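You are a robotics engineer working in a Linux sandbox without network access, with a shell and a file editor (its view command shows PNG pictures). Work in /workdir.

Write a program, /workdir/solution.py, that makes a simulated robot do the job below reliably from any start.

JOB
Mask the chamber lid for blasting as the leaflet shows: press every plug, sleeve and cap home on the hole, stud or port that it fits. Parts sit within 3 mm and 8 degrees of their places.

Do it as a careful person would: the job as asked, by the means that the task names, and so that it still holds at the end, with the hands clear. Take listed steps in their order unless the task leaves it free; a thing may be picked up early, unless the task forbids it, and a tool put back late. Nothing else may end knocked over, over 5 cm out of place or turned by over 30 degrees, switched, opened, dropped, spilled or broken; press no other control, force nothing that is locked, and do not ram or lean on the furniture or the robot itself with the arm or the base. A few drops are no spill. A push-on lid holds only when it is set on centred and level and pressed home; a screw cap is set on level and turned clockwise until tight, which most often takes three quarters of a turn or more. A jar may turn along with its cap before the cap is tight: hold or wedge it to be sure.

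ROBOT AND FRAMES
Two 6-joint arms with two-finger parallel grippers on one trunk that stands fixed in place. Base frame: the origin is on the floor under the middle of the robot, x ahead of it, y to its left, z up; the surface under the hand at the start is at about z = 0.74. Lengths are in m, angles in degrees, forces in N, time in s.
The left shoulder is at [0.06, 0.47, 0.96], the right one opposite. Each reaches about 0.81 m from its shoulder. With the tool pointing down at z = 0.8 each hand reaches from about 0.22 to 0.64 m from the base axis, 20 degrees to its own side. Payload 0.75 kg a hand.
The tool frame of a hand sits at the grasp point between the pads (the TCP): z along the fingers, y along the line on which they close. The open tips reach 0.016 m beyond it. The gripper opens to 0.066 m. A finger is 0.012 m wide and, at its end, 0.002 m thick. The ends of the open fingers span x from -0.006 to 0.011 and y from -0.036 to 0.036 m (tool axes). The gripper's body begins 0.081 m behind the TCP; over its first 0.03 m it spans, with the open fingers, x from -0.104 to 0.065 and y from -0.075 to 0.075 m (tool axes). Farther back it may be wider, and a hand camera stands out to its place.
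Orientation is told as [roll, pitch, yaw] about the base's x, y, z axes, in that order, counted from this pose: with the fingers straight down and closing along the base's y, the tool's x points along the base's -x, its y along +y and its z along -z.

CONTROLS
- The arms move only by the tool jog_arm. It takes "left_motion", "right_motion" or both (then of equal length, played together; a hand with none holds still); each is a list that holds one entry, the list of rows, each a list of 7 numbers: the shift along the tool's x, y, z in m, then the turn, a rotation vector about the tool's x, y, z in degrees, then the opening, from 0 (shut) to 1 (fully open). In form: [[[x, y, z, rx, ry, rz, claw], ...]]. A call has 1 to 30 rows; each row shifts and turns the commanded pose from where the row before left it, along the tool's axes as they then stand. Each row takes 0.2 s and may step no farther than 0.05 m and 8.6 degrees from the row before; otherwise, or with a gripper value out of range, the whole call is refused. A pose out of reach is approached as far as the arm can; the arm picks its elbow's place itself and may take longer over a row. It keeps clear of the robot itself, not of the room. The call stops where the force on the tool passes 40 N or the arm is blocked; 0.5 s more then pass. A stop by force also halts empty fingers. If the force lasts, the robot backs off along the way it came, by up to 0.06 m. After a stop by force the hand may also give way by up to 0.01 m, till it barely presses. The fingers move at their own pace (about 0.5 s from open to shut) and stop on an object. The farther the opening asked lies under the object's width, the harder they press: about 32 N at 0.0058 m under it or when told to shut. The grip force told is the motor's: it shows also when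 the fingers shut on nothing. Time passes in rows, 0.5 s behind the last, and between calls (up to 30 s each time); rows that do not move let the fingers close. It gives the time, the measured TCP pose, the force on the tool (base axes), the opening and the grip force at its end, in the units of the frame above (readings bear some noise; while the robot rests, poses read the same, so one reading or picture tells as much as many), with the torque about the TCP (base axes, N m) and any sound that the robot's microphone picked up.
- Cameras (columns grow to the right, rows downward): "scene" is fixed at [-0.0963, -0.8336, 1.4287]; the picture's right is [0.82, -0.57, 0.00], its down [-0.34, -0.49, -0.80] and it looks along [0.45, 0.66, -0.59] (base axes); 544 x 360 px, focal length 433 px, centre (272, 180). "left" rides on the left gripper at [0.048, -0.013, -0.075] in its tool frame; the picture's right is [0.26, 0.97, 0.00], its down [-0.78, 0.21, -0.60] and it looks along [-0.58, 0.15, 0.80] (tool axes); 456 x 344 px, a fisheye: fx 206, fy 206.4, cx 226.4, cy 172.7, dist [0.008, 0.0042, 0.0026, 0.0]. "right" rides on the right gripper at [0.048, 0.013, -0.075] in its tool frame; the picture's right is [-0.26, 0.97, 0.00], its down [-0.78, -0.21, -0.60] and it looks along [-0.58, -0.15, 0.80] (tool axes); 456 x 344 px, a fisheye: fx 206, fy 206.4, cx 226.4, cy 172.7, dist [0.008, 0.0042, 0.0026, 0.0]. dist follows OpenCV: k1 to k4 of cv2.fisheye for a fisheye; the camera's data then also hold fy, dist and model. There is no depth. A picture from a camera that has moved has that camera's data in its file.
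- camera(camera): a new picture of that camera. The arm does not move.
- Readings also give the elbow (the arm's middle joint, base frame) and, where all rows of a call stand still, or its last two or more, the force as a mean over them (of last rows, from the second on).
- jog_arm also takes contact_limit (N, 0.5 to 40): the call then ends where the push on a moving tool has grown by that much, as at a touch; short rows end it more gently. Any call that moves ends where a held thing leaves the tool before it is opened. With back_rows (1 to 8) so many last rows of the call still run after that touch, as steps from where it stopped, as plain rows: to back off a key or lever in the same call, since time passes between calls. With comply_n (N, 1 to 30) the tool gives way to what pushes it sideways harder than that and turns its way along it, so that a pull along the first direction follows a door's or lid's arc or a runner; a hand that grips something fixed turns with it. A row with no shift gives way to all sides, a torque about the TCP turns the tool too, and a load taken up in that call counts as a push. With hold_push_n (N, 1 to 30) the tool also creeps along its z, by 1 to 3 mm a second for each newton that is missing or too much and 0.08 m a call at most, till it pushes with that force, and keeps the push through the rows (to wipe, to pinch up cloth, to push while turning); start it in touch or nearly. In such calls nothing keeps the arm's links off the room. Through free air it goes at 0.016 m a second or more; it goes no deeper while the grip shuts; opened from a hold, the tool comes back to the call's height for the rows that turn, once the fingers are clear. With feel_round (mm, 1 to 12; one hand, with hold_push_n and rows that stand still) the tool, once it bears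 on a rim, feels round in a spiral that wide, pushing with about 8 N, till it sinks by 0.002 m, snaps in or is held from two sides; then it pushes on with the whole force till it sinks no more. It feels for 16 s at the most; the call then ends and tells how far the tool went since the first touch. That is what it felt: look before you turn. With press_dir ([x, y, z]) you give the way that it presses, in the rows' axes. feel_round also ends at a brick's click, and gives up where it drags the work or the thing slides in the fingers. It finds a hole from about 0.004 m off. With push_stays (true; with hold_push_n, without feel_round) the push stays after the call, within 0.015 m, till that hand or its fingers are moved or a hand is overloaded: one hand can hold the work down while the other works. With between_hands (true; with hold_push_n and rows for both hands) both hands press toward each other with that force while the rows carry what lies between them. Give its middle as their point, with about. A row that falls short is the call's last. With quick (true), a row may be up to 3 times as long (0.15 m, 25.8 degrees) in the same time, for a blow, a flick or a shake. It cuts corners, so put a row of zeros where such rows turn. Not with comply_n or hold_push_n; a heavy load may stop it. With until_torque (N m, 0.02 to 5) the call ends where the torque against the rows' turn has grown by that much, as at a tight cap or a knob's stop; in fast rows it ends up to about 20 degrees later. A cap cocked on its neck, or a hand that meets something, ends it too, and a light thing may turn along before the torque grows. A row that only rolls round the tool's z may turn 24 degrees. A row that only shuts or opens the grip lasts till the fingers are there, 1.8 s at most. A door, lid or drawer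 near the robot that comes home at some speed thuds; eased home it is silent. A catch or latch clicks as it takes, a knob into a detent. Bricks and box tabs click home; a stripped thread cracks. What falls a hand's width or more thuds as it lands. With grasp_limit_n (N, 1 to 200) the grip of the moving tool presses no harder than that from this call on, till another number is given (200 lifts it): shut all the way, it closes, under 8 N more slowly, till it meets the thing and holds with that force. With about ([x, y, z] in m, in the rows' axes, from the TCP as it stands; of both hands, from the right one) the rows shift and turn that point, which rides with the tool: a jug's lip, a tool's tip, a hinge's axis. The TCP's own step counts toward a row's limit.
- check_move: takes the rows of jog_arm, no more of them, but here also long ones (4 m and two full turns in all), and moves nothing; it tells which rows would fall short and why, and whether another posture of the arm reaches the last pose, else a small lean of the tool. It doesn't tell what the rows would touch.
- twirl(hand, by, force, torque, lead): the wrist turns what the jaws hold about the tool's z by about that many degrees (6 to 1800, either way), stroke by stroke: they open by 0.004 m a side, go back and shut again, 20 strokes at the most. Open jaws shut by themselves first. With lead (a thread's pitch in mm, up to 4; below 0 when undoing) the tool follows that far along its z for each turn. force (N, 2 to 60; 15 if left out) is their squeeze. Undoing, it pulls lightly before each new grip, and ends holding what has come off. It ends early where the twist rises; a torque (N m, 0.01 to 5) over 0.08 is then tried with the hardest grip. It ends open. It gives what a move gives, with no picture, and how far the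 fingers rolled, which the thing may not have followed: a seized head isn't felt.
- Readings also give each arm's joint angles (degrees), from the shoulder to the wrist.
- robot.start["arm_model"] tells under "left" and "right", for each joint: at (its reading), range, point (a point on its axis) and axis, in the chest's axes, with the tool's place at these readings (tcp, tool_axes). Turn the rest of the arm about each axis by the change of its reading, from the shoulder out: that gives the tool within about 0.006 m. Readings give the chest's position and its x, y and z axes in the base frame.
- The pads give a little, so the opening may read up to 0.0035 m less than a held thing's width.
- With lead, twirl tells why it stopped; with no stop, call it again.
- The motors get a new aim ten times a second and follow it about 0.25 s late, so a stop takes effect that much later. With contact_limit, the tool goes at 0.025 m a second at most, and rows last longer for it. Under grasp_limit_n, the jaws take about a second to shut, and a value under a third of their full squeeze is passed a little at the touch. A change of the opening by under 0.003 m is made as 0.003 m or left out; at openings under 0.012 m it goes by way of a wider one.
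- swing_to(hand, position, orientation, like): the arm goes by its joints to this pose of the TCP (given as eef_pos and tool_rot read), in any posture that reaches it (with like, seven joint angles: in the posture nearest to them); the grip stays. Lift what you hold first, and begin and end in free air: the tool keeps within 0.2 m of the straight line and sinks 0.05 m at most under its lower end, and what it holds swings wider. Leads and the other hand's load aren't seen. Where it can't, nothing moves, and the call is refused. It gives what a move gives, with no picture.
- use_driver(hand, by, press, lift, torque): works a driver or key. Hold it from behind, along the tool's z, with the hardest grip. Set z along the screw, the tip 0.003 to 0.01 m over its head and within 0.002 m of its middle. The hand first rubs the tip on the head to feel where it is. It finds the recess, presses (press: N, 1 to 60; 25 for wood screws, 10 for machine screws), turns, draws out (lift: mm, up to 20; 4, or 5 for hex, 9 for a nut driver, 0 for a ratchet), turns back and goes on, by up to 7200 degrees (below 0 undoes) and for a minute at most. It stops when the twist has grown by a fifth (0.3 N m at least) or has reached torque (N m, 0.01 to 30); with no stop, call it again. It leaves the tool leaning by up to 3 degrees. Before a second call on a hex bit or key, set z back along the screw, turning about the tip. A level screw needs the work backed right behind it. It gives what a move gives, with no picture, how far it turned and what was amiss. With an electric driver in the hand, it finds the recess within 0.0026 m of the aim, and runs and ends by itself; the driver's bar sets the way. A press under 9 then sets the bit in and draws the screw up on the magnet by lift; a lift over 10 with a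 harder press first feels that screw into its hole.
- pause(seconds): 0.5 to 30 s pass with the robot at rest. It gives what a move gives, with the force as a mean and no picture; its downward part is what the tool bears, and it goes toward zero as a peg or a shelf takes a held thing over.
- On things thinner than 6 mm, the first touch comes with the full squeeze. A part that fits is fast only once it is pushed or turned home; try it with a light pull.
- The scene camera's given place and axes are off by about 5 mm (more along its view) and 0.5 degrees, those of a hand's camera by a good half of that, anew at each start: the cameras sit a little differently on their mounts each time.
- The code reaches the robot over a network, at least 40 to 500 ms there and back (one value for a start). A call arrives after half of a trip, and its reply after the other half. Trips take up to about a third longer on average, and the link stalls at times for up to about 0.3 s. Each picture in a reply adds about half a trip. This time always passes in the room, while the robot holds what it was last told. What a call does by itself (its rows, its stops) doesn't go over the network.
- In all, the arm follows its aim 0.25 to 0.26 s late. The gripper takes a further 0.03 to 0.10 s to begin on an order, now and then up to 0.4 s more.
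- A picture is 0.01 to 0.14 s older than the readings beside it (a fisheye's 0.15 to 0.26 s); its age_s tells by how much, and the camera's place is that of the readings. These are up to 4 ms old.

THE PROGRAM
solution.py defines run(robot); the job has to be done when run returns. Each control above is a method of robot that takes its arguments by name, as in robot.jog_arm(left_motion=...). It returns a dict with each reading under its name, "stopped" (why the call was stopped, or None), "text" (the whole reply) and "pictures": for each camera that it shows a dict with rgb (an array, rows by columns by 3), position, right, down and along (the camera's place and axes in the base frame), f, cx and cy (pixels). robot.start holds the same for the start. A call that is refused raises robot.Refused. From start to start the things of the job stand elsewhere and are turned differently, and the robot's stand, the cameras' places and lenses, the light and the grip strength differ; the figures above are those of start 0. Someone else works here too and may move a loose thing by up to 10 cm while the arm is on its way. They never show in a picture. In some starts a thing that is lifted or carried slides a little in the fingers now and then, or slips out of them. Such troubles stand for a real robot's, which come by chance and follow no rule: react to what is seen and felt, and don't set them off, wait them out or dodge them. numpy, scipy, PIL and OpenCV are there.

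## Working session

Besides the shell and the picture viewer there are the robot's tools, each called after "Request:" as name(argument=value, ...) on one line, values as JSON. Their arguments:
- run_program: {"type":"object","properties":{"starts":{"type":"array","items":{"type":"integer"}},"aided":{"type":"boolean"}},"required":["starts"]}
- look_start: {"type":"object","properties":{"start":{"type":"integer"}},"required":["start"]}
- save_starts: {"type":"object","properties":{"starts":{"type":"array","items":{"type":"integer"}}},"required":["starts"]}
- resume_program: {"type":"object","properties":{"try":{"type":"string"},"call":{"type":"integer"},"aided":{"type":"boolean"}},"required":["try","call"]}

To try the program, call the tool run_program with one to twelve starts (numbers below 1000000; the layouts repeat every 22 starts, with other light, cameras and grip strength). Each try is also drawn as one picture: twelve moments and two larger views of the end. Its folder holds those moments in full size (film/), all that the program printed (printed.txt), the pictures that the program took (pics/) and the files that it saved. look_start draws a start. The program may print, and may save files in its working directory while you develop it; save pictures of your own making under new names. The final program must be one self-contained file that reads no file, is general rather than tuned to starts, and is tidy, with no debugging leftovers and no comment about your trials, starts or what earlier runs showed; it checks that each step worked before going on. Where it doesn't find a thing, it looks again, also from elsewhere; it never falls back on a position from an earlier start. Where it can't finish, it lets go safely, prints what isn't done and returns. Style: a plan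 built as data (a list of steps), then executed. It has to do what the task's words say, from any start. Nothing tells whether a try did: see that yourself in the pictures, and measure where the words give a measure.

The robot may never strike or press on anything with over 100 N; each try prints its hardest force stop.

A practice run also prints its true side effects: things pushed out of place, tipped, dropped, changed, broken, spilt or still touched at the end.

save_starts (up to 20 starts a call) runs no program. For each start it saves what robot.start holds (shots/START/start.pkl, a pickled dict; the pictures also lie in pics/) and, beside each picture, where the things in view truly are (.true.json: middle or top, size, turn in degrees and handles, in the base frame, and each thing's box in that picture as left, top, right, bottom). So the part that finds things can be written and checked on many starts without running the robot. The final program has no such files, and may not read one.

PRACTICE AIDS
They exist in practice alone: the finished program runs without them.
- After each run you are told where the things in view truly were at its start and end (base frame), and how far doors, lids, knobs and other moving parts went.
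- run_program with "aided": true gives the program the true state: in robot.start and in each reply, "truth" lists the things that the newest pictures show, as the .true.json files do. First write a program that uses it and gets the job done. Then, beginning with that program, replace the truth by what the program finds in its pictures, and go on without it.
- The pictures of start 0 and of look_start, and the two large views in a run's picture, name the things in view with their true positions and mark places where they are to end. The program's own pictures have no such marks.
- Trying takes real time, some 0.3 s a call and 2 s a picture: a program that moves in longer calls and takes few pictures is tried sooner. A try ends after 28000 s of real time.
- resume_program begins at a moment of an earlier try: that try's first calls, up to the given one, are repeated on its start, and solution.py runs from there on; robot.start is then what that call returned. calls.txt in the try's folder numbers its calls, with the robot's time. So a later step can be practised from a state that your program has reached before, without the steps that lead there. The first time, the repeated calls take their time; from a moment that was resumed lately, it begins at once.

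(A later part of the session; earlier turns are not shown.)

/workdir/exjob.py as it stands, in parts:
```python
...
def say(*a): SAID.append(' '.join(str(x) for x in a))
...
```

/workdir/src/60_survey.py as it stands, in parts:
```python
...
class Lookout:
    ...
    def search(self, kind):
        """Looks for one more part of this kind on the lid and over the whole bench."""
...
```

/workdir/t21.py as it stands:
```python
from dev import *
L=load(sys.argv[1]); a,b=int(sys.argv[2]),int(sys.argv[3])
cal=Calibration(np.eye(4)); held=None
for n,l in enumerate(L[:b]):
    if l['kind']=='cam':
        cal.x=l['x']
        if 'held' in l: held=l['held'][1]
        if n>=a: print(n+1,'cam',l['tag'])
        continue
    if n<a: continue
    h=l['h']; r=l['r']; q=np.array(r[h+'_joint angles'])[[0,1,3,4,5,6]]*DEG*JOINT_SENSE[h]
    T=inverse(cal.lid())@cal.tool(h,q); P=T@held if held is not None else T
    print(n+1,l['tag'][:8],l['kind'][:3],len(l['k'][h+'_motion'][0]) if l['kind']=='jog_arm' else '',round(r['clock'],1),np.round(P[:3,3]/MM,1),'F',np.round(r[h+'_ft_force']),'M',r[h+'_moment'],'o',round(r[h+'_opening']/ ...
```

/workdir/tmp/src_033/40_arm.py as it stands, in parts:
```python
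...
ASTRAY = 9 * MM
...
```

```bash
cd /workdir && cat > t61.py <<'E'
import glob,re,numpy as np,sys
rows=[]
for f in sorted(glob.glob(sys.argv[1] if len(sys.argv)>1 else 'runs/0[23]*/say.txt')):
    if int(f[5:8])<26: continue
    L=open(f).read().split('\n'); seat=None; loos=False
    for i,l in enumerate(L):
        if l.startswith('=='): seat=' '.join(l.split()[1:-3]); loos=False
        if 'LOOSENED' in l or 'look_over' in l: loos=True
        if l.startswith('  thumb') and not loos:
            P=[]; nb=0
            for m in L[i+1:]:
                if m.startswith('  press') and 'top' in m: P.append(('NO' not in m,eval(re.search(r'top (\[.*?\])',m)[1])))
                elif m.startswith('    bear'): nb+=1
                elif not re.match(r'\s+(standing|STOPPED|ASTRAY|REACH|HEARD)',m): break
            if P: rows.append((f[5:17],l.split()[1],seat,P[-1][0],nb,P[0][1],P[-1][1]))
print(len(rows),'fails',sum(not r[3] for r in rows))
import collections
for k in('corner','front hole','stud','slot','upright','slanted'):
    R=[r for r in rows if k in r[2]]
    if R: print(k,len(R),'fail',sum(not r[3] for r in R),'off0',np.percentile([np.hypot(*r[5][:2]) for r in R],(50,90,100)).round(1),'z0',np.percentile([r[5][2] for r in R],(10,50,90,100)).round(1),'off1',np.percentile([np.hypot(*r[6][:2]) for r in R],(50,90,100)).round(1),collections.Counter(r[4] for r in R))
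for r in rows:
    if not r[3] or np.hypot(*r[6][:2])>3.5: print(r)
E
python t61.py; python t21.py runs/034_start294 108 124 | cut -c1-150;  python t21.py runs/034_start297 348 361 | cut -c1-150; python t21.py runs/034_start295 175 189 | cut -c1-150
```

```text
556 fails 30
corner 180 fail 15 off0 [ 2.3  3.7 15.5] z0 [1.1 4.4 5.5 7. ] off1 [ 2.2  4.7 15.5] Counter({3: 56, 2: 38, 4: 30, 7: 15, 8: 13, 5: 12, 1: 7, 6: 7, 0: 2})
front hole 140 fail 4 off0 [ 2.2  3.6 10.4] z0 [1.8 4.6 5.4 7.6] off1 [ 2.   4.  19.9] Counter({3: 52, 4: 44, 2: 21, 5: 10, 7: 5, 8: 4, 6: 3, 1: 1})
stud 54 fail 0 off0 [ 1.   1.6 10. ] z0 [0.9 1.8 2.6 4.8] off1 [ 1.   1.7 10.7] Counter({3: 30, 4: 15, 2: 8, 5: 1})
slot 62 fail 2 off0 [2.5 3.7 8.2] z0 [1.5 5.4 6.8 7.5] off1 [1.6 3.2 8.2] Counter({3: 36, 4: 20, 5: 2, 1: 2, 6: 1, 2: 1})
upright 61 fail 9 off0 [1.2 2.3 9.3] z0 [1.4 2.  2.9 7.5] off1 [1.  2.7 9.3] Counter({3: 29, 4: 21, 8: 7, 1: 2, 2: 2})
slanted 59 fail 0 off0 [1.  2.  7.4] z0 [1.2 2.  2.6 3.3] off1 [1.  2.  8.3] Counter({3: 39, 4: 16, 2: 3, 5: 1})
('026_start113', '180', 'front left corner hole', True, 3, [0.7, -4.3, 0.6], [0.7, -4.3, 0.6])
('027_start133', '90', 'rear left corner hole', False, 8, [0.6, -10.6, -1.9], [0.6, -10.6, -1.9])
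('027_start136', '280', 'middle front hole', True, 4, [-0.2, 3.7, -0.5], [-0.2, 3.7, -0.5])
('027_start142', '893', 'left upright port', False, 1, [-3.4, -1.5, -13.5], [-3.4, -1.5, -13.5])
('027_start142', '901', 'left upright port', False, 1, [-3.5, 1.4, -13.3], [-3.5, 1.4, -13.3])
('027_start142', '1103', 'right upright port', False, 8, [3.3, -0.7, 7.1], [3.3, -0.7, 7.1])
('027_start142', '1121', 'right upright port', False, 8, [2.2, -1.5, 7.5], [2.2, -1.5, 7.5])
('027_start143', '345', 'middle front hole', True, 4, [-1.7, -5.4, 1.3], [-1.7, -5.4, 1.3])
('027_start150', '117', 'rear left corner hole', False, 8, [-0.3, 8.0, 3.2], [-0.3, 8.0, 3.2])
('027_start150', '247', 'front left corner hole', True, 4, [-0.9, 3.4, 1.5], [-0.9, 3.4, 1.5])
('027_start150', '864', 'slot', True, 5, [-6.9, -4.4, 1.4], [-6.9, -4.4, 1.4])
('027_start150', '917', 'left upright port', False, 8, [9.3, 0.4, -16.2], [9.3, 0.4, -16.2])
('027_start151', '117', 'rear left corner hole', True, 5, [-1.8, 3.1, 1.6], [-1.8, 3.1, 1.6])
('028_start220', '143', 'rear left corner hole', False, 2, [-4.2, 3.1, 4.4], [2.3, 14.4, -18.0])
('028_start220', '351', 'middle front hole', False, 8, [1.4, 2.8, 5.9], [2.2, 5.3, 4.3])
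('028_start220', '367', 'middle front hole', True, 4, [-1.1, 1.0, 5.5], [-4.8, 3.9, 1.8])
('028_start222', '84', 'rear left corner hole', False, 8, [-3.5, 0.2, 5.5], [-5.4, -7.0, 2.2])
('028_start222', '248', 'front right corner hole', True, 3, [2.0, 1.3, 2.6], [2.9, 2.4, 0.8])
('028_start222', '537', 'slot', True, 6, [0.5, 4.5, 6.8], [-0.3, 3.9, 1.4])
('028_start231', '283', 'front right corner hole', True, 2, [1.3, -3.5, 4.9], [-0.6, -4.5, 1.8])
('028_start231', '318', 'middle front hole', False, 5, [6.5, -8.1, 5.8], [-0.5, -19.9, -17.4])
('028_start231', '665', 'left upright port', False, 8, [0.7, -0.1, 2.3], [0.7, 0.3, 2.3])
('028_start231', '680', 'left upright port', False, 8, [0.3, -0.7, 2.0], [0.4, -0.3, 2.0])
('028_start231', '741', 'left upright port', False, 8, [-1.1, -0.5, 2.3], [-0.8, -0.7, 2.4])
('028_start231', '758', 'left upright port', False, 8, [0.4, 0.3, 2.1], [0.1, 0.7, 2.2])
('028_start234', '306', 'middle front hole', True, 5, [-3.9, 1.3, 4.8], [-3.9, -2.5, 0.9])
('028_start234', '405', 'right front hole', True, 4, [-3.5, 1.8, 4.9], [-3.3, -1.7, 1.0])
('028_start234', '586', 'slot', False, 1, [-3.0, -3.3, -13.3], [-3.0, -3.3, -13.3])
('028_start234', '594', 'slot', False, 1, [-1.9, 0.7, -14.1], [-1.9, 0.7, -14.1])
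('028_start234', '672', 'slot', True, 3, [3.4, -3.0, 7.5], [-0.5, -5.0, 2.2])
('028_start238', '277', 'front left corner hole', True, 2, [2.4, -2.4, 1.7], [3.4, -2.3, 0.9])
('028_start238', '459', 'right front hole', True, 3, [2.5, 1.0, 4.5], [1.4, 4.0, 1.4])
('028_start240', '90', 'rear left corner hole', True, 7, [2.9, -2.6, 4.6], [1.3, -7.4, 1.4])
('028_start240', '140', 'rear right corner hole', True, 2, [2.1, -1.0, 4.9], [4.0, 8.4, -1.1])
('028_start240', '224', 'front left corner hole', True, 4, [0.6, 4.3, 4.3], [1.5, 3.5, 1.4])
('028_start240', '724', 'right upright port', True, 3, [-1.4, 0.7, 4.0], [-3.2, -5.2, 3.0])
('029_start221', '117', 'rear left corner hole', True, 6, [-3.4, 0.0, 6.2], [5.7, 8.7, -16.8])
('029_start221', '548', 'right front hole', False, 8, [6.6, -0.6, 4.3], [7.1, -1.6, 4.1])
('029_start223', '1588', 'left stud', True, 3, [7.0, 7.1, 4.8], [7.3, 7.8, -4.0])
('029_start225', '175', 'front left corner hole', False, 1, [1.2, 0.4, -3.8], [1.2, 0.4, -3.8])
('029_start225', '183', 'front left corner hole', False, 1, [1.4, 2.3, -5.1], [1.4, 2.3, -5.1])
('029_start227', '227', 'front left corner hole', True, 7, [-1.5, 1.6, 5.3], [3.1, 2.7, 0.8])
('029_start232', '90', 'rear left corner hole', True, 4, [1.6, 0.2, 4.2], [0.4, 3.7, 0.6])
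('029_start236', '224', 'front left corner hole', False, 8, [1.0, -2.7, 6.8], [6.3, -7.1, 3.7])
('029_start236', '241', 'front left corner hole', True, 3, [-0.5, 0.6, 5.2], [-2.2, 4.0, 1.0])
('029_start236', '285', 'front right corner hole', False, 3, [4.0, 12.7, 7.0], [-10.3, 10.4, -16.4])
('029_start236', '295', 'front right corner hole', False, 1, [-2.3, -2.1, -6.8], [-2.3, -2.1, -6.8])
('030_start246', '276', 'middle front hole', True, 5, [1.8, 0.4, 4.3], [1.2, 3.3, 0.3])
('030_start247', '141', 'rear right corner hole', True, 7, [-2.5, -0.7, 5.0], [-2.8, 3.7, 1.0])
('030_start248', '154', 'front left corner hole', True, 5, [-1.1, -0.8, 5.5], [3.6, -2.8, 0.5])
('030_start249', '89', 'rear left corner hole', True, 5, [-1.6, 0.4, 5.8], [-0.5, -4.0, 1.1])
('030_start249', '255', 'front right corner hole', True, 8, [1.2, 0.7, 6.0], [-2.3, 2.8, 1.9])
('030_start250', '222', 'front right corner hole', True, 4, [-0.5, -4.0, 5.9], [4.1, -3.9, 1.2])
('030_start250', '349', 'right front hole', True, 2, [-0.3, -3.6, 2.4], [1.3, -4.3, 2.0])
('030_start251', '108', 'rear left corner hole', True, 3, [-3.2, -1.1, 4.8], [-3.6, -4.2, 1.2])
('031_start255', '178', 'front left corner hole', False, 8, [2.5, -1.2, 4.7], [4.6, -1.7, 3.7])
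('031_start255', '274', 'front right corner hole', False, 8, [0.9, 2.5, 4.7], [-1.6, 4.4, 3.3])
('031_start255', '321', 'middle front hole', True, 4, [-2.1, -0.9, 4.9], [-2.1, 3.8, -0.1])
('031_start259', '2092', 'front left corner hole', True, 7, [-3.3, 0.9, 5.5], [-2.4, -4.0, 1.7])
('031_start263', '209', 'front left corner hole', True, 2, [1.9, 2.1, 4.4], [-0.0, 4.9, 0.3])
('031_start263', '1389', 'left slanted port', True, 3, [3.0, 6.8, 2.6], [3.6, 7.5, 1.0])
('032_start258', '643', 'left front hole', True, 2, [1.2, 3.2, 3.9], [0.8, 3.7, 1.7])
('032_start259', '245', 'front left corner hole', True, 2, [0.1, -1.2, 4.6], [3.5, -2.4, 1.4])
('032_start259', '298', 'front right corner hole', False, 8, [2.0, 2.0, 4.8], [2.4, 2.5, 3.5])
('032_start259', '442', 'right front hole', True, 3, [0.5, 2.7, 4.4], [-4.1, 4.1, 1.0])
('032_start263', '85', 'rear left corner hole', False, 1, [-6.8, 13.9, -7.9], [-6.8, 13.9, -7.9])
('033_start277', '183', 'front left corner hole', True, 3, [0.9, -2.6, 4.3], [-1.9, -3.0, 0.9])
('033_start277', '318', 'left front hole', True, 3, [1.8, -0.5, 4.1], [-0.8, -5.3, -0.2])
('033_start283', '180', 'rear right corner hole', True, 7, [0.3, -2.2, 4.1], [2.7, -3.3, 0.9])
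('033_start283', '420', 'right front hole', True, 7, [0.6, -1.8, 4.8], [0.6, -3.7, 0.8])
('033_start284', '148', 'front left corner hole', True, 2, [1.1, 3.2, 2.2], [1.9, 3.2, 1.5])
('033_start284', '209', 'front right corner hole', True, 3, [1.8, 0.8, 5.3], [3.3, -1.9, 2.0])
('033_start284', '290', 'left front hole', True, 2, [1.5, 3.4, 3.6], [2.6, 2.6, 0.9])
('033_start285', '90', 'rear left corner hole', True, 8, [3.3, 2.4, 4.1], [0.5, 4.3, -0.6])
('033_start285', '182', 'front left corner hole', True, 7, [-2.6, -2.1, 6.1], [2.1, -3.2, 1.2])
('033_start285', '328', 'left front hole', True, 3, [-0.1, 1.3, 4.8], [-4.0, 1.8, 1.4])
('033_start286', '86', 'rear left corner hole', True, 3, [1.5, 2.6, 4.0], [-1.2, 5.3, -0.5])
('033_start288', '89', 'rear left corner hole', True, 3, [0.7, 1.5, 2.8], [1.3, 3.9, 0.3])
('033_start288', '347', 'left front hole', True, 4, [0.3, 2.1, 5.4], [3.5, 1.8, 0.7])
('033_start298', '292', 'left front hole', True, 4, [-0.5, -1.7, 4.7], [3.5, 0.4, 0.9])
('034_start289', '184', 'front left corner hole', True, 2, [0.6, 0.8, 4.7], [-4.3, 1.8, 0.5])
('034_start290', '191', 'front left corner hole', True, 3, [3.0, 1.1, 3.6], [3.5, 2.8, 0.6])
('034_start290', '388', 'right front hole', True, 7, [0.4, -1.3, 5.0], [3.5, 0.2, 0.8])
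('034_start292', '225', 'front right corner hole', True, 3, [2.0, -1.6, 4.4], [3.8, 0.6, 0.7])
('034_start294', '105', 'rear left corner hole', False, 8, [1.5, 6.1, 6.2], [-0.9, 11.8, 2.8])
('034_start295', '173', 'rear right corner hole', False, 8, [2.4, 0.5, 5.3], [1.0, 4.4, 3.8])
('034_start296', '156', 'rear left corner hole', True, 7, [-2.5, -1.1, 6.3], [-1.2, -6.1, 1.5])
('034_start297', '345', 'middle front hole', False, 8, [-3.4, -0.2, 7.6], [-4.6, 7.1, 3.9])
('034_start297', '949', 'middle front hole', True, 5, [3.5, -1.1, 5.4], [1.2, -3.9, 1.4])
109 thumb jog 3 301.4 [ 52.5 105.8  25.8] F [ 2. -1. -0.] M [0.09, -0.01, -0.03] o 0.0 24.3 [] 
110 thumb jog 3 302.8 [ 52.1 106.9  25.2] F [-1.  0. -0.] M [0.01, -0.06, -0.06] o 0.0 23.7 [] 
111 thumb jog 3 304.2 [ 52.1 108.   24.9] F [-4.  3. -0.] M [-0.06, -0.03, -0.04] o 0.0 24.3 [] 
112 thumb jog 3 305.6 [ 53.6 105.5  26.3] F [ 2. -1. -1.] M [0.09, 0.04, -0.08] o 0.0 24.4 [] 
113 thumb jog 3 306.9 [ 52.7 106.5  25.6] F [ 4. -2. -0.] M [0.04, -0.02, 0.01] o 0.0 24.2 [] 
114 thumb jog 7 309.1 [ 54.3 105.4  19.9] F [-2.  3.  5.] M [0.03, -0.08, -0.05] o 0.0 24.2 [] 
115 press jog 3 310.5 [ 56.9 109.7  19.6] F [-3.  3. 10.] M [-0.05, -0.09, -0.01] o 0.0 24.2 [] 
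116 press jog 3 311.9 [ 57.8 112.5  18.1] F [ 0.  0. 15.] M [-0.02, -0.04, -0.06] o 0.0 24.1 [] 
117 press jog 3 313.2 [ 58.1 113.2  17.6] F [ 2. -0. 20.] M [0.03, 0.03, -0.03] o 0.0 24.2 [] 
118 press jog 3 314.6 [ 59.4 114.9  17. ] F [-1. -1. 23.] M [0.08, -0.03, -0.1] o 0.0 24.2 [] 
119 press jog 3 316.0 [ 59.1 115.4  16.4] F [-1.  3. 27.] M [-0.08, -0.18, -0.04] o 0.0 24.3 [] 
120 press jog 27 322.4 [ 58.7 115.4  16.2] F [ 0. -1. 19.] M [-0.01, -0.04, 0.0] o 0.0 23.9 [] 
121 press jog 3 323.8 [ 58.9 115.3  16.7] F [-2.  3. 26.] M [-0.03, -0.19, -0.12] o 0.0 24.6 [] 
122 press jog 3 325.1 [ 58.7 116.1  16. ] F [ 5. -4. 34.] M [0.15, 0.02, -0.03] o 0.0 24.7 [] 
123 thumb jog 4 326.7 [ 58.3 115.5  17.6] F [-2.  2.  2.] M [-0.05, -0.03, 0.03] o 0.0 24.4 [] 
124 thumb jog 9 329.3 [ 53.6 119.3  51.3] F [ 4. -3. -2.] M [-0.05, -0.06, -0.02] o 0.0 24.0 [] 
349 thumb jog 9 905.6 [-45.1 -18.6  37.5] F [-2.  2.  2.] M [0.04, 0.04, -0.02] o 0.0 23.5 [] 
350 thumb jog 3 907.1 [-44.5 -18.3  37.5] F [-3.  3. -0.] M [0.0, -0.08, -0.02] o 0.0 23.7 [] 
351 thumb jog 8 909.7 [-43.4 -21.6  33.4] F [-4.  3.  8.] M [0.04, 0.04, -0.05] o 0.0 23.2 [] 
352 press jog 3 911.2 [-43.6 -21.8  33.5] F [-1.  0. 10.] M [0.01, 0.0, -0.04] o 0.0 22.7 [] 
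353 press jog 3 912.8 [-49.  -24.3  30.8] F [-2. -0. 16.] M [-0.07, -0.1, -0.05] o 0.0 23.4 [] 
354 press jog 3 914.2 [-51.1 -24.9  30. ] F [-0.  1. 17.] M [-0.1, -0.23, 0.0] o 0.0 23.6 [] 
355 press jog 3 915.7 [-51.5 -24.8  29.9] F [ 0. -1. 24.] M [-0.16, -0.29, -0.01] o 0.0 23.5 [] 
356 press jog 3 917.2 [-51.  -24.5  29.8] F [ 2. -1. 27.] M [-0.02, -0.13, 0.02] o 0.0 23.4 [] 
357 press jog 27 923.6 [-51.2 -24.6  29.3] F [ 0. -0. 20.] M [-0.04, -0.17, -0.04] o 0.0 24.1 [] 
358 press jog 3 925.0 [-51.4 -24.6  29.3] F [ 1. -1. 24.] M [-0.1, -0.22, 0.03] o 0.0 23.7 [] 
359 press jog 3 926.6 [-51.4 -23.8  28.6] F [-2.  1. 33.] M [-0.19, -0.3, 0.0] o 0.0 23.5 [] 
360 thumb jog 3 928.1 [-49.9 -24.1  29.8] F [ 1. -1. -0.] M [0.06, 0.05, 0.01] o 0.0 23.2 [] 
361 thumb jog 9 930.8 [-50.7 -21.9  67.5] F [ 2. -1. -2.] M [0.0, 0.02, -0.06] o 0.0 23.6 [] 
176 thumb jog 9 391.7 [  56.2 -101.2   24.1] F [-3. -2.  1.] M [0.03, -0.01, -0.07] o 0.0 24.9 [] 
177 thumb jog 3 392.9 [  57.  -101.    26.6] F [-2. -2. -1.] M [-0.03, -0.03, -0.04] o 0.0 24.8 [] 
178 thumb jog 3 394.1 [  57.6 -101.    26.6] F [-0. -0.  1.] M [-0.12, 0.04, -0.04] o 0.0 25.1 [] 
179 thumb jog 8 396.2 [ 57.4 -99.8  19. ] F [-1.  1.  4.] M [-0.09, 0.06, -0.05] o 0.0 24.4 [] 
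180 press jog 3 397.4 [ 57.7 -99.6  19.1] F [-3. -2. 10.] M [0.01, -0.02, -0.02] o 0.0 25.0 [] 
181 press jog 3 398.5 [ 54.8 -97.6  18.4] F [-2. -2. 16.] M [-0.04, -0.05, -0.04] o 0.0 25.4 [] 
182 press jog 3 399.6 [ 53.6 -98.1  17.8] F [ 1. -1. 20.] M [-0.18, 0.06, -0.02] o 0.0 25.2 [] 
183 press jog 3 400.8 [ 54.  -97.3  17.9] F [ 3.  4. 25.] M [-0.25, 0.08, 0.01] o 0.0 24.6 [] 
184 press jog 3 402.0 [ 53.6 -97.2  17.4] F [ 3.  1. 26.] M [-0.17, 0.13, -0.01] o 0.0 25.0 [] 
185 press jog 27 407.9 [ 54.  -97.3  17.9] F [ 3.  1. 20.] M [-0.18, 0.14, -0.03] o 0.0 24.5 [] 
186 press jog 3 409.1 [ 54.7 -97.6  17.9] F [ 2.  2. 27.] M [-0.24, 0.11, 0.0] o 0.0 25.5 [] 
187 press jog 3 410.2 [ 55.  -97.9  17.9] F [-4. -4. 28.] M [-0.07, 0.04, 0.01] o 0.0 24.9 [] 
188 thumb jog 3 411.4 [ 54.9 -97.5  18.4] F [ 0. -1.  4.] M [-0.01, 0.06, 0.01] o 0.0 24.3 [] 
189 thumb jog 9 413.7 [ 55.  -98.1  56.4] F [-2. -1. -1.] M [0.01, -0.08, -0.04] o 0.0 25.0 [] 
```

```bash
cd /workdir && ls && wc -l src/*.py && cat src/80_job.py
```

```text
an4.py
an5.py
dev.py
e1.py
e2.py
e3.py
e4.py
e5.py
e6.py
e7.py
ex2.py
ex3.py
ex4.py
ex5.py
ex6.py
ex7.py
ex8.py
ex9.py
exbase.py
exdrop.py
exjob.py
g.sh
mk.sh
mkres.py
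old
pics
runs
shots
solution.py
src
start0
sub.py
t1.py
t10.py
t11.py
t12.py
t13.py
t14.py
t15.py
t16.py
t17.py
t18.py
t19.py
t2.py
t20.py
t21.py
t22.py
t23.py
t24.py
t25.py
t26.py
t27.py
t28.py
t29.py
t3.py
t30.py
t31.py
t32.py
t33.py
t34.py
t35.py
t36.py
t37.py
t38.py
t39.py
t4.py
t40.py
t41.py
t42.py
t43.py
t44.py
t45.py
t46.py
t47.py
t48.py
t49.py
t5.py
t50.py
t51.py
t6.py
t60.py
t61.py
t7.py
t8.py
t9.py
tmp
tools.py
   141 src/10_geometry.py
   188 src/20_picture.py
   222 src/25_parts.py
   173 src/30_lid.py
   150 src/38_space.py
   270 src/40_arm.py
   303 src/45_world.py
   256 src/50_planner.py
   206 src/60_survey.py
   364 src/70_hands.py
   217 src/80_job.py
  2490 total


# ---------------------------------------------------------------- the job

SKEWS = (0, -12, 12, -24, 24)
FAIR_ROUTE, POOR_ROUTE, FAIR_GRIP = 6.0, 14.0, 6.0
TRIES_PER_STEP = 16
# Besides a step that did not work, a picture that shows too little may leave a fit without a solution.
MISHAPS = (Trouble, ValueError, cv2.error)


class Job(Hands):
    """The steps of the plan."""

    troubled = False

    def station_of(self, part):
        if part.hole:
            return Station(part.kind, part.pose, part.hole)
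        return Station(part.kind, part.pose, skews=(0,) if part.kind in (SLOT_PLUG, *CAPS) else SKEWS)

    def bench_stops(self, kind):
        """Stations on free mat where a part can be laid or stood for a new grip."""
        stops = []
        for place, (rank, rest) in itertools.product(self.world.free_spots(), enumerate(kind.rests[:2])):
            turns = (0,) if kind.round and rest[1] % 180 == 0 else range(0, 360, 30)
            stops += [Station(kind, kind.resting(rest, turn * DEG, place), cost=0.5 + rank * kind.round)
                      for turn in turns]
        return stops

    def best_route(self, seat):
        """The part that is easiest to bring to this seat, the hops for that, and their cost."""
        world, kind = self.world, seat.kind
        taken = [part.hole for part in world.parts]
        goal = Station(kind, world.lid @ seat.home, seat)
        stops = [Station(kind, world.lid @ hole.home, hole) for hole in world.seats
                 if hole.takes(kind) and hole.kind is not kind and not hole.filled and hole not in taken]
        starts = {part: self.station_of(part) for part in world.loose(kind)}
        whims = min(max(self.setbacks - 1, 0), 4) * (self.chance.random((len(SIDES), len(grips_for(kind).costs))) - 0.3)
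        for more_stops in (list, lambda: self.bench_stops(kind)):
            stops += more_stops()
            options = [(part, *find_route(self.arms, world.space(part), start, goal, stops, whims))
                       for part, start in starts.items()]
            part, route, cost = min(options, key=lambda option: min(option[2], 99) + option[0].failures
                                    - 3 * (option[0].hole is not None))
            if cost < FAIR_ROUTE:
                break
        return part, route, cost

    def fetch(self, part):
        """Moves a part that lies awkwardly to free mat, or first a neighbour that is in the way."""
        world = self.world
        picture = self.view_from_above(part.middle)
        pictures = [picture] if picture and self.in_sight(part, picture) else []
        if pictures:
            self.refit(part, pictures)
        cost, side, tool, opening = rough_grip(self.arms, world.space(part), part)
        others = [other for other in world.parts if 0 < np.linalg.norm(other.middle - part.middle) < 0.12]
        if cost > FAIR_GRIP and others:
            bare = Space([BENCH, *world.fixtures()])
            bare_cost, bare_side, bare_tool, bare_opening = rough_grip(self.arms, bare, part)
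            if bare_cost < FAIR_GRIP:
                q = joints_for(bare_side, bare_tool[None])
                part = min(others, key=lambda other: Space(piece_solids(other.kind, other.pose))
                           .arm_gap(bare_side, q, bare_opening, ROOMY)[0])
                pictures, (cost, side, tool, opening) = [], rough_grip(self.arms, world.space(part), part)
        if cost > FAIR_GRIP and not part.hole and (side is None or self.setbacks % 3 < 2):
            _, rake_side, tools = best_rake(self.arms, world.space(part), part,
                                            lambda: self.setbacks * self.chance.random())
            if rake_side:
                return self.rake(part, rake_side, tools)
        if side is None:
            raise Trouble(f"a {part.kind.name} can't be got at")
        part.tried += (tool,)
        arm = self.take(part, side, tool, opening, pictures)
        part.tried = ()
        self.put_aside(arm)

    def advance(self, seat):
        """Takes one part one hop nearer to being home on this seat."""
        world, kind = self.world, seat.kind
        for part in world.parts:
            if part.hole is seat:
                part.failures += 1
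                return self.thumb(part) if part.kind is kind and part.failures % 3 else self.fetch(part)
        if not world.loose(kind) or (world.lacks(kind) and not self.vain_searches):
            return self.search(kind)
        for part in world.parts:
            if world.has_fallen_on_lid(part) and part.failures < 4:
                part.failures += 1
                return self.fetch(part)
        for part in world.loose(kind) if kind is SLEEVE else ():
            if part.usual and not part.hollow:
                self.check_ends(part)
            if not part.hollow:
                return self.fetch(part)
        part, route, cost = self.best_route(seat)
        part.failures += 1
        if cost > POOR_ROUTE or part.propped or part.failures % 3 == 0:
            return self.fetch(part)
        hop = route[0]
        arm = self.take(part, hop.side, hop.pose @ hop.grip, hop.opening)
        if abs(arm.opening + MM - hop.width) > 3.5 * MM:
            raise Trouble(f"a {kind.name} is askew in the hand")
        centred = inverse(hop.grip)
        offset = apply(arm.load.held, kind.hold * EZ) - apply(centred, kind.hold * EZ)
        arm.load.held = shifted(centred, offset * [1, 0, 1])
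        self.measure_load(arm)
        if hop.target.seat:
            self.insert(arm, hop.target)
        else:
            self.put_down(arm, self.placing(arm, hop.target) @ inverse(arm.load.held))
        part.failures = 0

    def recover(self):
        """After a trouble: lifts and empties the hands, and looks again wherever a part is in doubt."""
        world, places = self.world, []
        for arm in self.arms.values():
            if arm.load and arm.opening < EMPTY:
                arm.load = None
                places.append(np.r_[arm.pose[:2, 3], BENCH_Z])
            if arm.room(world.space(), arm.q[None])[0] < ROOMY:
                self.rise(arm)
            if arm.load:
                self.put_aside(arm)
        for place in places + [part.middle for part in world.parts if np.isinf(part.distance)][:1]:
            self.review(place)

    def persist(self, action):
        """Repeats an action till it tells that all is done, recovering from troubles on the way."""
        self.setbacks = 0
        for _ in range(TRIES_PER_STEP):
            try:
                if self.troubled:
                    self.recover()
                self.troubled = False
                if action():
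                    return
            except MISHAPS:
                self.troubled = True
                self.setbacks += 1

    def awkward(self):
        """A part that no hand gets a good grip on once those before it are on the lid, or None."""
        world = self.world
        for part in world.parts:
            seats = [replace(seat, filled=KINDS.index(seat.kind) <= KINDS.index(part.kind)) for seat in world.seats]
            space = Space([BENCH, *world.fixtures(), *lid_solids(world.lid, seats)])
            station, grips = self.station_of(part), grips_for(part.kind)
            cost = min((station.holds(arm, space, grips)[0] + grips.costs).min() for arm in self.arms.values())
            if cost > FAIR_GRIP and rough_grip(self.arms, space, part)[0] > FAIR_GRIP / 2:
                return part

    def gather(self):
        """Brings out the parts that lie awkwardly while the lid is still bare."""
        self.persist(lambda: self.setbacks > 5 or (part := self.awkward()) is None or self.fetch(part))

    def mask(self, name):
        seat = next(seat for seat in self.world.seats if seat.name == name)
        self.vain_searches = 0
        self.persist(lambda: seat.filled or self.vain_searches > 1 or self.advance(seat))
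        self.persist(self.press_loosened)

    def press_loosened(self):
        """Presses the parts in doubt once more, and those round each place where a hand may have loosened one."""
        world = self.world
        filled = [seat for seat in world.seats if seat.filled]
        for arm in self.arms.values():
            while arm.upsets:
                place = apply(inverse(world.lid), arm.upsets.pop())
                distances = [Space(piece_solids(seat.kind, seat.home)).distance(place) for seat in filled]
                for nearest in np.argsort(distances)[:4]:
                    filled[nearest].upset = True
        for seat in filled:
            if seat.upset:
                part, seat.filled, seat.upset = world.part_on(seat), False, False
                world.parts.append(part)
                if abs(self.thumb(part)) < 2.8 * MM and not seat.filled:
                    world.parts.remove(part)
                    seat.filled = True
        return True

    def look_over(self):
        """Looks over each half of the lid for parts that don't show on their seats."""
        world = self.world
        for sense in (1, -1):
            picture = self.view_from_above(apply(world.lid, [0, sense * 0.06, 0.02]))
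            for seat in world.seats:
                if picture and seat.filled and sense * seat.home[1, 3] >= 0:
                    seat.upset |= self.is_off_seat(world.part_on(seat), copy.deepcopy(picture))
        return True

    def inspect(self):
        self.persist(self.look_over)
        self.persist(self.press_loosened)

    def park(self):
        """Empties the hands and draws them back from the work."""
        self.troubled |= any(arm.load for arm in self.arms.values())
        self.persist(lambda: all(arm.parked for arm in [self.use(side) for side in SIDES]))


# The seats stand in the leaflet's order, and come up a second time in case one is still bare.
MASKING = [("mask", seat.name) for seat in lid_seats()]
PLAN = [("survey",), ("gather",), *MASKING, ("inspect",), *MASKING]


def run(robot):
    job = Job(robot)
    try:
        for step, *details in PLAN:
            getattr(job, step)(*details)
    except (*MISHAPS, robot.Refused) as trouble:
        print(f"Gave up: {trouble}")
    job.park()
    bare = [seat.name for seat in job.world.seats if not seat.filled]
    print("Not masked: " + ", ".join(bare) if bare else "The lid is masked.")
```

```bash
cd /workdir && cat src/70_hands.py
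```

```text
# ---------------------------------------------------------------- handling the parts

PADS = frame(None, [PAD_MIDDLE, 0, 11 * MM])
EMPTY = 3 * MM
WELL_IN = 3.2 * MM
# Pushes: a force, and the radius of the circles that the hand makes meanwhile.
FEELING = ((6, 0), (5, 1.5 * MM), (6, 2.5 * MM), (11, 1.2 * MM), (6, 3.5 * MM))
PUSHES_IN_GRIP = ((9, 0), (13, 0), (16, 0), (14, 1 * MM))
PUSHES_ON_TOP = ((10, 0), (16, 0), (21, 0), (25, 0), (28, 0), (22, 1 * MM), (30, 0), (33, 0))


@dataclass
class Load:
    """A part in the hand. `held` is its frame in the tool's, `stance` the tool's rotation when it took it."""
    part: Part
    held: np.ndarray
    stance: np.ndarray

    @property
    def skin(self):
        (x, y, z), (dx, dy, dz) = self.part.kind.middle, self.part.kind.half
        return apply(self.held, skin(np.array([[z + s * dz, x - dx, x + dx, y - dy, y + dy] for s in (1, -1)])))


def releases(arm):
    """The openings at which an arm leaves its load, on the bench and at a seat."""
    return openings_for(arm.load.part.kind, inverse(arm.load.held), arm.opening + 1.2 * MM)


def depth_in(home, arm):
    """How far the load is in its seat, going by the arm's joints; at most 0 where it is too far aside for that."""
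    kind = arm.load.part.kind
    x, y, z = apply(inverse(home) @ arm.pose @ arm.load.held, kind.tip) - kind.tip
    depth = kind.entry - z
    return depth if np.hypot(x, y) < 2.5 * MM + depth / 4 else min(depth, 0)


def lengthwise(up, across):
    """A tolerance for `Arm.settle` that is this tight across a direction, and three times as wide along it."""
    return (np.eye(3) - 0.7 * np.outer(up, up)) / across


def fit_held(picture, kind, tool, held):
    """Fits a part between the pads, near `held` or else wherever it may have slid; gives its frame in the tool's."""
    pads, guess = tool @ PADS, tool @ held
    fits = [fit_part([picture], kind, guess, spread_about(guess, pads, (2, 6, 2), (1.5, 0.4, 1.5)))]
    if fits[0][1] < 0.75:
        poses = pads @ spun(EY, np.arange(-60, 61, 10) * DEG) @ inverse(pads) @ guess
        for pose, centre in best_covers(picture, kind, poses, 10 * MM):
            middle = apply(pose, kind.middle)
            slid = picture.pose[:3, 3] + picture.ray(centre) * picture.range_to(middle) - middle
            pose = shifted(pose, slid - (slid @ tool[:3, 1]) * tool[:3, 1])
            pose, share = fit_part([picture], kind, pose, spread_about(pose, pads, (4, 8, 4), (4, 0.6, 4)))
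            fits.append((pose, share - 0.05))
    pose, share = max(fits, key=lambda fit: fit[1])
    return inverse(tool) @ pose, share


class Hands(Lookout):
    """Picks parts up, puts them down and presses them home. `setbacks` counts the troubles in the present step."""

    setbacks = 0

    def travel(self, arm, tool, without=None):
        if not arm.go(arm.joints(tool), self.world.space(without), still=1):
            raise Trouble("the hand did not get there")

    def rise(self, arm, up=EZ):
        """Lifts the hand clear of what it was at, if need be by the shoulder alone; lets go of what holds it back."""
        start = arm.pose
        arm.slide(hover_over(start, up), still=1)
        for _ in range(3):
            if (arm.pose - start)[:3, 3] @ up > 0.7 * HOVER:
                return
            arm.follow([arm.q - 2.5 * DEG * np.eye(6)[1]], 1, False)
        if arm.load:
            arm.load.part.pose, arm.load.part.distance = arm.pose @ arm.load.held, np.inf
            self.let_go(arm, arm.opening + JAW_SLACK)
        raise Trouble("the hand does not come clear")

    def approach(self, arm, part, tool, opening, pictures):
        """Brings the hand, by sight, to this frame that is given for the part as it was last seen.

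        The jaws come with at least the given opening, and a wider one where there is room for it.
        """
        world = self.world

        def gap(width):
            return world.space(part).arm_gap(arm.side, joints_for(arm.side, tool[None]), width, SNUG)[0]

        widths = np.minimum(opening + np.array([9, 6, 3, 0]) * MM, FULL_OPENING)
        opening = next((width for width in widths if gap(width) > gap(opening) - 0.2 * MM), opening)
        arm.claw = opening / FULL_OPENING
        self.travel(arm, hover_over(tool, EZ))
        for height in (15 * MM, 0):
            picture = arm.look()
            if height:
                world.read_lid(arm, picture)
                distance, part.distance = part.distance, 0.0
                world.read_parts(picture)
                part.distance = distance
            if self.in_sight(part, picture):
                pictures = [*pictures, picture]
                change = self.refit(part, pictures)
                turn, shift = rotvec(change[:3, :3]), (change @ tool - tool)[:3, 3]
                if np.linalg.norm(turn) > 14 * DEG or np.linalg.norm(shift) > 14 * MM:
                    raise Trouble(f"a {part.kind.name} has moved")
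                tool = change @ tool
            if not np.isfinite(joints_for(arm.side, tool)).all() or gap(opening) < -4.5 * MM:
                raise Trouble(f"there is no room at a {part.kind.name}")
            through = arm.slide(shifted(tool, height * EZ), still=1)
            if not through or (arm.force[2] > 12 and (arm.pose - tool)[2, 3] > height + 4 * MM):
                raise Trouble(f"the hand did not get down to a {part.kind.name}")
            arm.settle(shifted(tool, height * EZ), PADS[:3, 3], lengthwise(EZ, 2.5 * MM) if height else np.eye(3) / MM)

    def take(self, part, side, tool, opening, pictures=()):
        """Picks a part up. `tool` is the tool's frame for that as the part was last seen."""
        world, arm = self.world, self.use(side)
        fallen = world.has_fallen_on_lid(part)
        arm.upsets += [part.middle] * fallen
        self.approach(arm, part, tool, opening, pictures)
        closed, up = arm.pose, part.pose[:3, 2] if part.hole else EZ
        arm.set_jaws(0)
        if arm.opening < EMPTY:
            arm.set_jaws(opening)
            part.distance, part.hole = np.inf, None
            raise Trouble(f"the jaws missed a {part.kind.name}")
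        if fallen or (part.hole and part.hole.kind is part.kind):
            self.draw_out(arm, up)
        arm.load = Load(part, inverse(closed) @ part.pose, closed[:3, :3])
        world.parts = [other for other in world.parts if other is not part]
        part.hole, part.propped = None, False
        self.rise(arm, up)
        self.check_hold(arm)
        return arm

    def rake(self, part, side, tools):
        """Rakes a part along the bench with one fingertip, and looks where it has got to."""
        arm, before = self.use(side), part.middle
        arm.upsets += [before] * self.world.has_fallen_on_lid(part)
        arm.claw = 1.0
        self.travel(arm, hover_over(tools[0], EZ))
        self.world.read_lid(arm, arm.look())
        part.distance = np.inf
        arm.slide(shifted(tools[0], 6 * MM * EZ))
        if arm.slide(tools[0], False, 1):
            arm.drag(tools, 2.5)
        self.rise(arm)
        self.review(before + (tools[-1] - tools[0])[:3, 3] / 2)
        if any(np.linalg.norm(other.middle - before) < 5 * MM for other in self.world.loose(part.kind)):
            raise Trouble(f"a {part.kind.name} did not budge")

    def draw_out(self, arm, up):
        """Eases a part that may be stuck or caught off the lid."""
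        start, opening = arm.pose, arm.opening
        for force in (6, 11, 16, 19):
            arm.bear(PADS[:3, 3], -force * up, 1 * MM)
            if (arm.pose - start)[:3, 3] @ up > 8 * MM and arm.opening > EMPTY:
                return
        arm.relax()
        arm.set_jaws(opening + JAW_SLACK)
        raise Trouble("a part is stuck on the lid")

    def check_hold(self, arm):
        if arm.opening < EMPTY:
            raise Trouble(f"a {arm.load.part.kind.name} slipped out")

    def measure_load(self, arm):
        """Finds how the part sits between the pads, if need be over free mat, where it shows best."""
        load = arm.load
        for attempt in range(3):
            self.check_hold(arm)
            picture = arm.look()
            held, share = fit_held(picture, load.part.kind, arm.pose, load.held)
            behind = picture.on_level(picture.project(apply(arm.pose @ held, load.part.kind.middle)), BENCH_Z)
            if share > 0.75 - 0.07 * attempt and (attempt or Space(self.world.things()).distance(behind) > 0.025):
                load.held = held
                return
            self.travel(arm, shifted(self.over_free_spot(arm, 3 * attempt), 0.05 * EZ))
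        raise Trouble(f"a {load.part.kind.name} does not show well in the hand")

    def over_free_spot(self, arm, whim=0.0, tilts=(0,)):
        """A frame of the tool in which its load touches free mat, turned as it was taken but for one of the tilts.

        Tilts that lay the load low, and don't leave a tall one standing, are preferred.
        """
        load, spots, tools, drawbacks = arm.load, self.world.free_spots(), [], []
        points = np.vstack([apply(load.held, load.part.kind.points), *finger_skins(releases(arm)[0])])
        for tilt in tilts:
            stance = frame(load.stance) @ spun(EY, tilt * DEG)
            middle = apply(stance @ load.held, load.part.kind.middle)
            foot = min(apply(stance, points)[:, 2].min(), apply(stance, BODY_SKINS)[..., 2].min() - 6 * MM)
            standing = load.part.kind.tall and abs((stance @ load.held)[2, 2]) > 0.75
            drawback = (middle[2] - foot) / (1.5 * MM) + (tilt / 70) ** 2 + 9 * standing
            turned_round = spun(EZ, np.arange(0, 360, 10) * DEG) @ shifted(stance, -np.r_[middle[:2], foot])
            tools += [shifted(turned_round, place) for place in spots]
            drawbacks += [drawback] * len(turned_round) * len(spots)
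        tools = np.vstack(tools)
        q, above = arm.joints(tools), arm.joints(shifted(tools, 0.05 * EZ))
        good = np.flatnonzero((abs(above - q).max(1) < 45 * DEG) & (tools[:, 2, 2] < -0.3))
        if not len(good):
            raise Trouble("no free spot is within reach")
        q = q[good]
        gap = Space(self.world.things()).arm_gap(arm.side, q + arm.offsets, releases(arm)[0], ROOMY)
        costs = np.array(drawbacks)[good] + strain(q) + 6 * (1 - gap / ROOMY) ** 2
        costs += 0.3 * np.linalg.norm(q - arm.q, axis=1) + (whim + self.setbacks / 2) * self.chance.random(len(q))
        return tools[good[costs.argmin()]]

    def put_down(self, arm, tool, sure=True):
        """Sets the load on the bench with the tool in this frame."""
        part = arm.load.part
        self.travel(arm, hover_over(tool, EZ))
        if arm.slide(shifted(tool, 5 * MM * EZ)):
            arm.slide(shifted(tool, (-0.5 if sure else 1.5) * MM * EZ), False, 1)
        self.check_hold(arm)
        part.pose, part.distance = arm.pose @ arm.load.held, 0.3 if sure else np.inf
        part.pose[2, 3] -= apply(part.pose, part.kind.points)[:, 2].min() - BENCH_Z
        self.let_go(arm, releases(arm)[0])
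        self.rise(arm)

    def put_aside(self, arm):
        """Lays the load down on free mat, and looks how it has come to lie."""
        part = arm.load.part
        self.put_down(arm, self.over_free_spot(arm, tilts=(0, -55, 55, -75, 75)), sure=False)
        part.hollow = 0.0
        self.review(part.middle)

    def let_go(self, arm, opening):
        arm.relax()
        arm.set_jaws(opening)
        self.world.parts.append(arm.load.part)
        arm.load = None

    def placing(self, arm, station):
        """The part's frame in which the hand, holding it as it does, brings it best to this station."""
        grip = Grips(inverse(arm.load.held)[None], releases(arm)[None], np.zeros(1))
        costs, frames = station.holds(arm, self.world.space(), grip, lenient=True)
        if not np.isfinite(costs[0]):
            raise Trouble(f"the {station.kind.name} sits awkwardly in the hand")
        return frames[0]

    def line_up(self, arm, station):
        """Brings the load to just above a seat's mouth, by sight; gives the part's frame when it will be home.

        Gives None if the load seems to have slid far between the pads.
        """
        world, load, kind = self.world, arm.load, station.kind
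        home = self.placing(arm, station)
        on_lid = inverse(world.lid) @ home
        self.travel(arm, hover_over(home @ inverse(load.held), station.up))
        for height in (8 * MM, 2.5 * MM):
            self.check_hold(arm)
            picture = arm.look()
            if kind is not SLEEVE:
                held, share = fit_held(picture, kind, arm.pose, load.held)
                tips = np.array([apply(arm.pose @ T, kind.tip) for T in (held, load.held)])
                slid = np.linalg.norm(tips[0] - tips[1])
                if share > 0.6 and slid > 8 * MM:
                    return None
                if share > 0.6 and (slid > 5 * MM or np.ptp(picture.project(tips), axis=0).max() > 3):
                    load.held = held
            picture.hide([apply(arm.pose @ load.held, piece) for piece in kind.pieces])
            lid = world.read_lid(arm, picture)
            home = (world.lid if lid is None else lid) @ on_lid
            tool = shifted(home @ inverse(load.held), (kind.entry + height) * station.up)
            if not arm.slide(tool, still=1):
                raise Trouble(f"the hand did not get down to the {station.seat.name}")
        tip = apply(load.held, kind.tip)
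        for higher in (0, 3 * MM):
            if arm.settle(shifted(tool, higher * station.up), tip, lengthwise(station.up, 0.5 * MM)):
                break
        return home

    def enter(self, arm, home):
        """Lowers the load into or onto its seat, feeling round if need be; tells whether it found its way in."""
        load, up, snaps = arm.load, home[:3, 2], arm.snaps
        kind, tool = load.part.kind, home @ inverse(load.held)
        arm.slide(shifted(tool, (kind.entry - 5 * MM) * up), False, 1)
        for force, radius in FEELING:
            if arm.snaps == snaps and depth_in(home, arm) < WELL_IN:
                arm.bear(apply(load.held, kind.tip), force * up, radius, apply(home, kind.tip))
        if arm.snaps > snaps:
            return True
        if depth_in(home, arm) < kind.bite:
            stopped = arm.pose
            arm.slide(shifted(stopped, 7 * MM * up), False, 1)
            return (arm.pose - stopped)[:3, 3] @ up < 2.5 * MM
        if kind.round and depth_in(home, arm) < kind.entry - 4.5 * MM:
            arm.slide(tool, False, 1)
        return True

    def press(self, arm, point, home, pushes, snaps):
        """Pushes ever harder till a snap is heard beyond this count of them, or the point has passed its home."""
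        for force, radius in pushes:
            passed = apply(inverse(home) @ arm.pose, point)[2] < -(2 + 0.08 * force) * MM
            if arm.snaps > snaps or passed or not arm.bear(point, force * home[:3, 2], radius):
                break

    def insert(self, arm, station):
        """Stands the load in a seat and, if that is its own, presses it as hard as the grip allows."""
        load, seat, kind = arm.load, station.seat, station.kind
        for _ in range(3):
            home = self.line_up(arm, station)
            snaps = arm.snaps
            if home is not None and self.enter(arm, home):
                break
            self.rise(arm, station.up)
            self.travel(arm, shifted(self.over_free_spot(arm), 0.05 * EZ))
            self.measure_load(arm)
        else:
            raise Trouble(f"the {kind.name} does not go in at the {seat.name}")
        self.check_hold(arm)
        if seat.kind is kind:
            hold = kind.hold * EZ
            self.press(arm, apply(load.held, hold), home @ frame(None, hold), PUSHES_IN_GRIP, snaps)
        load.part.pose, load.part.hole = home, seat
        self.let_go(arm, releases(arm)[1])
        self.leave_seat(arm, load.part, snaps)

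    def leave_seat(self, arm, part, snaps):
        """Lifts the hand off a seat; its part is home if by then a snap has been heard beyond this count of them."""
        try:
            self.rise(arm, part.pose[:3, 2])
            arm.reset_aim()
        finally:
            if arm.snaps > snaps and part.hole.kind is part.kind:
                part.hole.filled = True
                self.world.parts.remove(part)

    def thumb(self, part):
        """Presses a part that stands in its own seat home with the shut fingertips; gives how proud it is left."""
        world, seat, kind = self.world, part.hole, part.kind
        station, grips, options = Station(kind, world.lid @ seat.home, seat), thumbs_for(kind), []
        for side, arm in self.arms.items():
            costs, frames = station.holds(arm, world.space(part), grips, lenient=True)
            costs += grips.costs + part.failures * self.chance.random(len(costs)) + 0.8 * arm.parked
            options += zip(costs, itertools.repeat(side), grips.frames, frames)
        cost, side, grip, home = min(options, key=lambda option: option[0])
        if np.isinf(cost):
            raise Trouble(f"the {seat.name} can't be pressed on")
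        arm, on_lid, point = self.use(side), inverse(world.lid) @ home, apply(inverse(grip), kind.top)
        arm.claw = 0.0
        self.travel(arm, hover_over(home @ grip, station.up))
        picture = arm.look()
        if self.is_off_seat(part, picture):
            part.distance, part.hole = np.inf, None
            raise Trouble(f"a {kind.name} does not stand on its seat")
        picture.hide([apply(part.pose, piece) for piece in kind.proud.pieces])
        lid = world.read_lid(arm, picture)
        home = (world.lid if lid is None else lid) @ on_lid
        above = shifted(home @ grip, 11 * MM * station.up)
        arm.slide(above, still=1)
        arm.settle(above, point, lengthwise(station.up, 0.8 * MM))
        snaps, top = arm.snaps, home @ frame(None, kind.top)
        arm.slide(home @ grip, False, 1)
        self.press(arm, point, top, PUSHES_ON_TOP[:1], snaps)
        if apply(inverse(top) @ arm.pose, point)[2] < kind.entry - kind.bite + 1.5 * MM:
            self.press(arm, point, top, PUSHES_ON_TOP[1:], snaps)
        proud = apply(inverse(top) @ arm.pose, point)[2]
        arm.relax()
        self.leave_seat(arm, part, snaps)
        return proud
```

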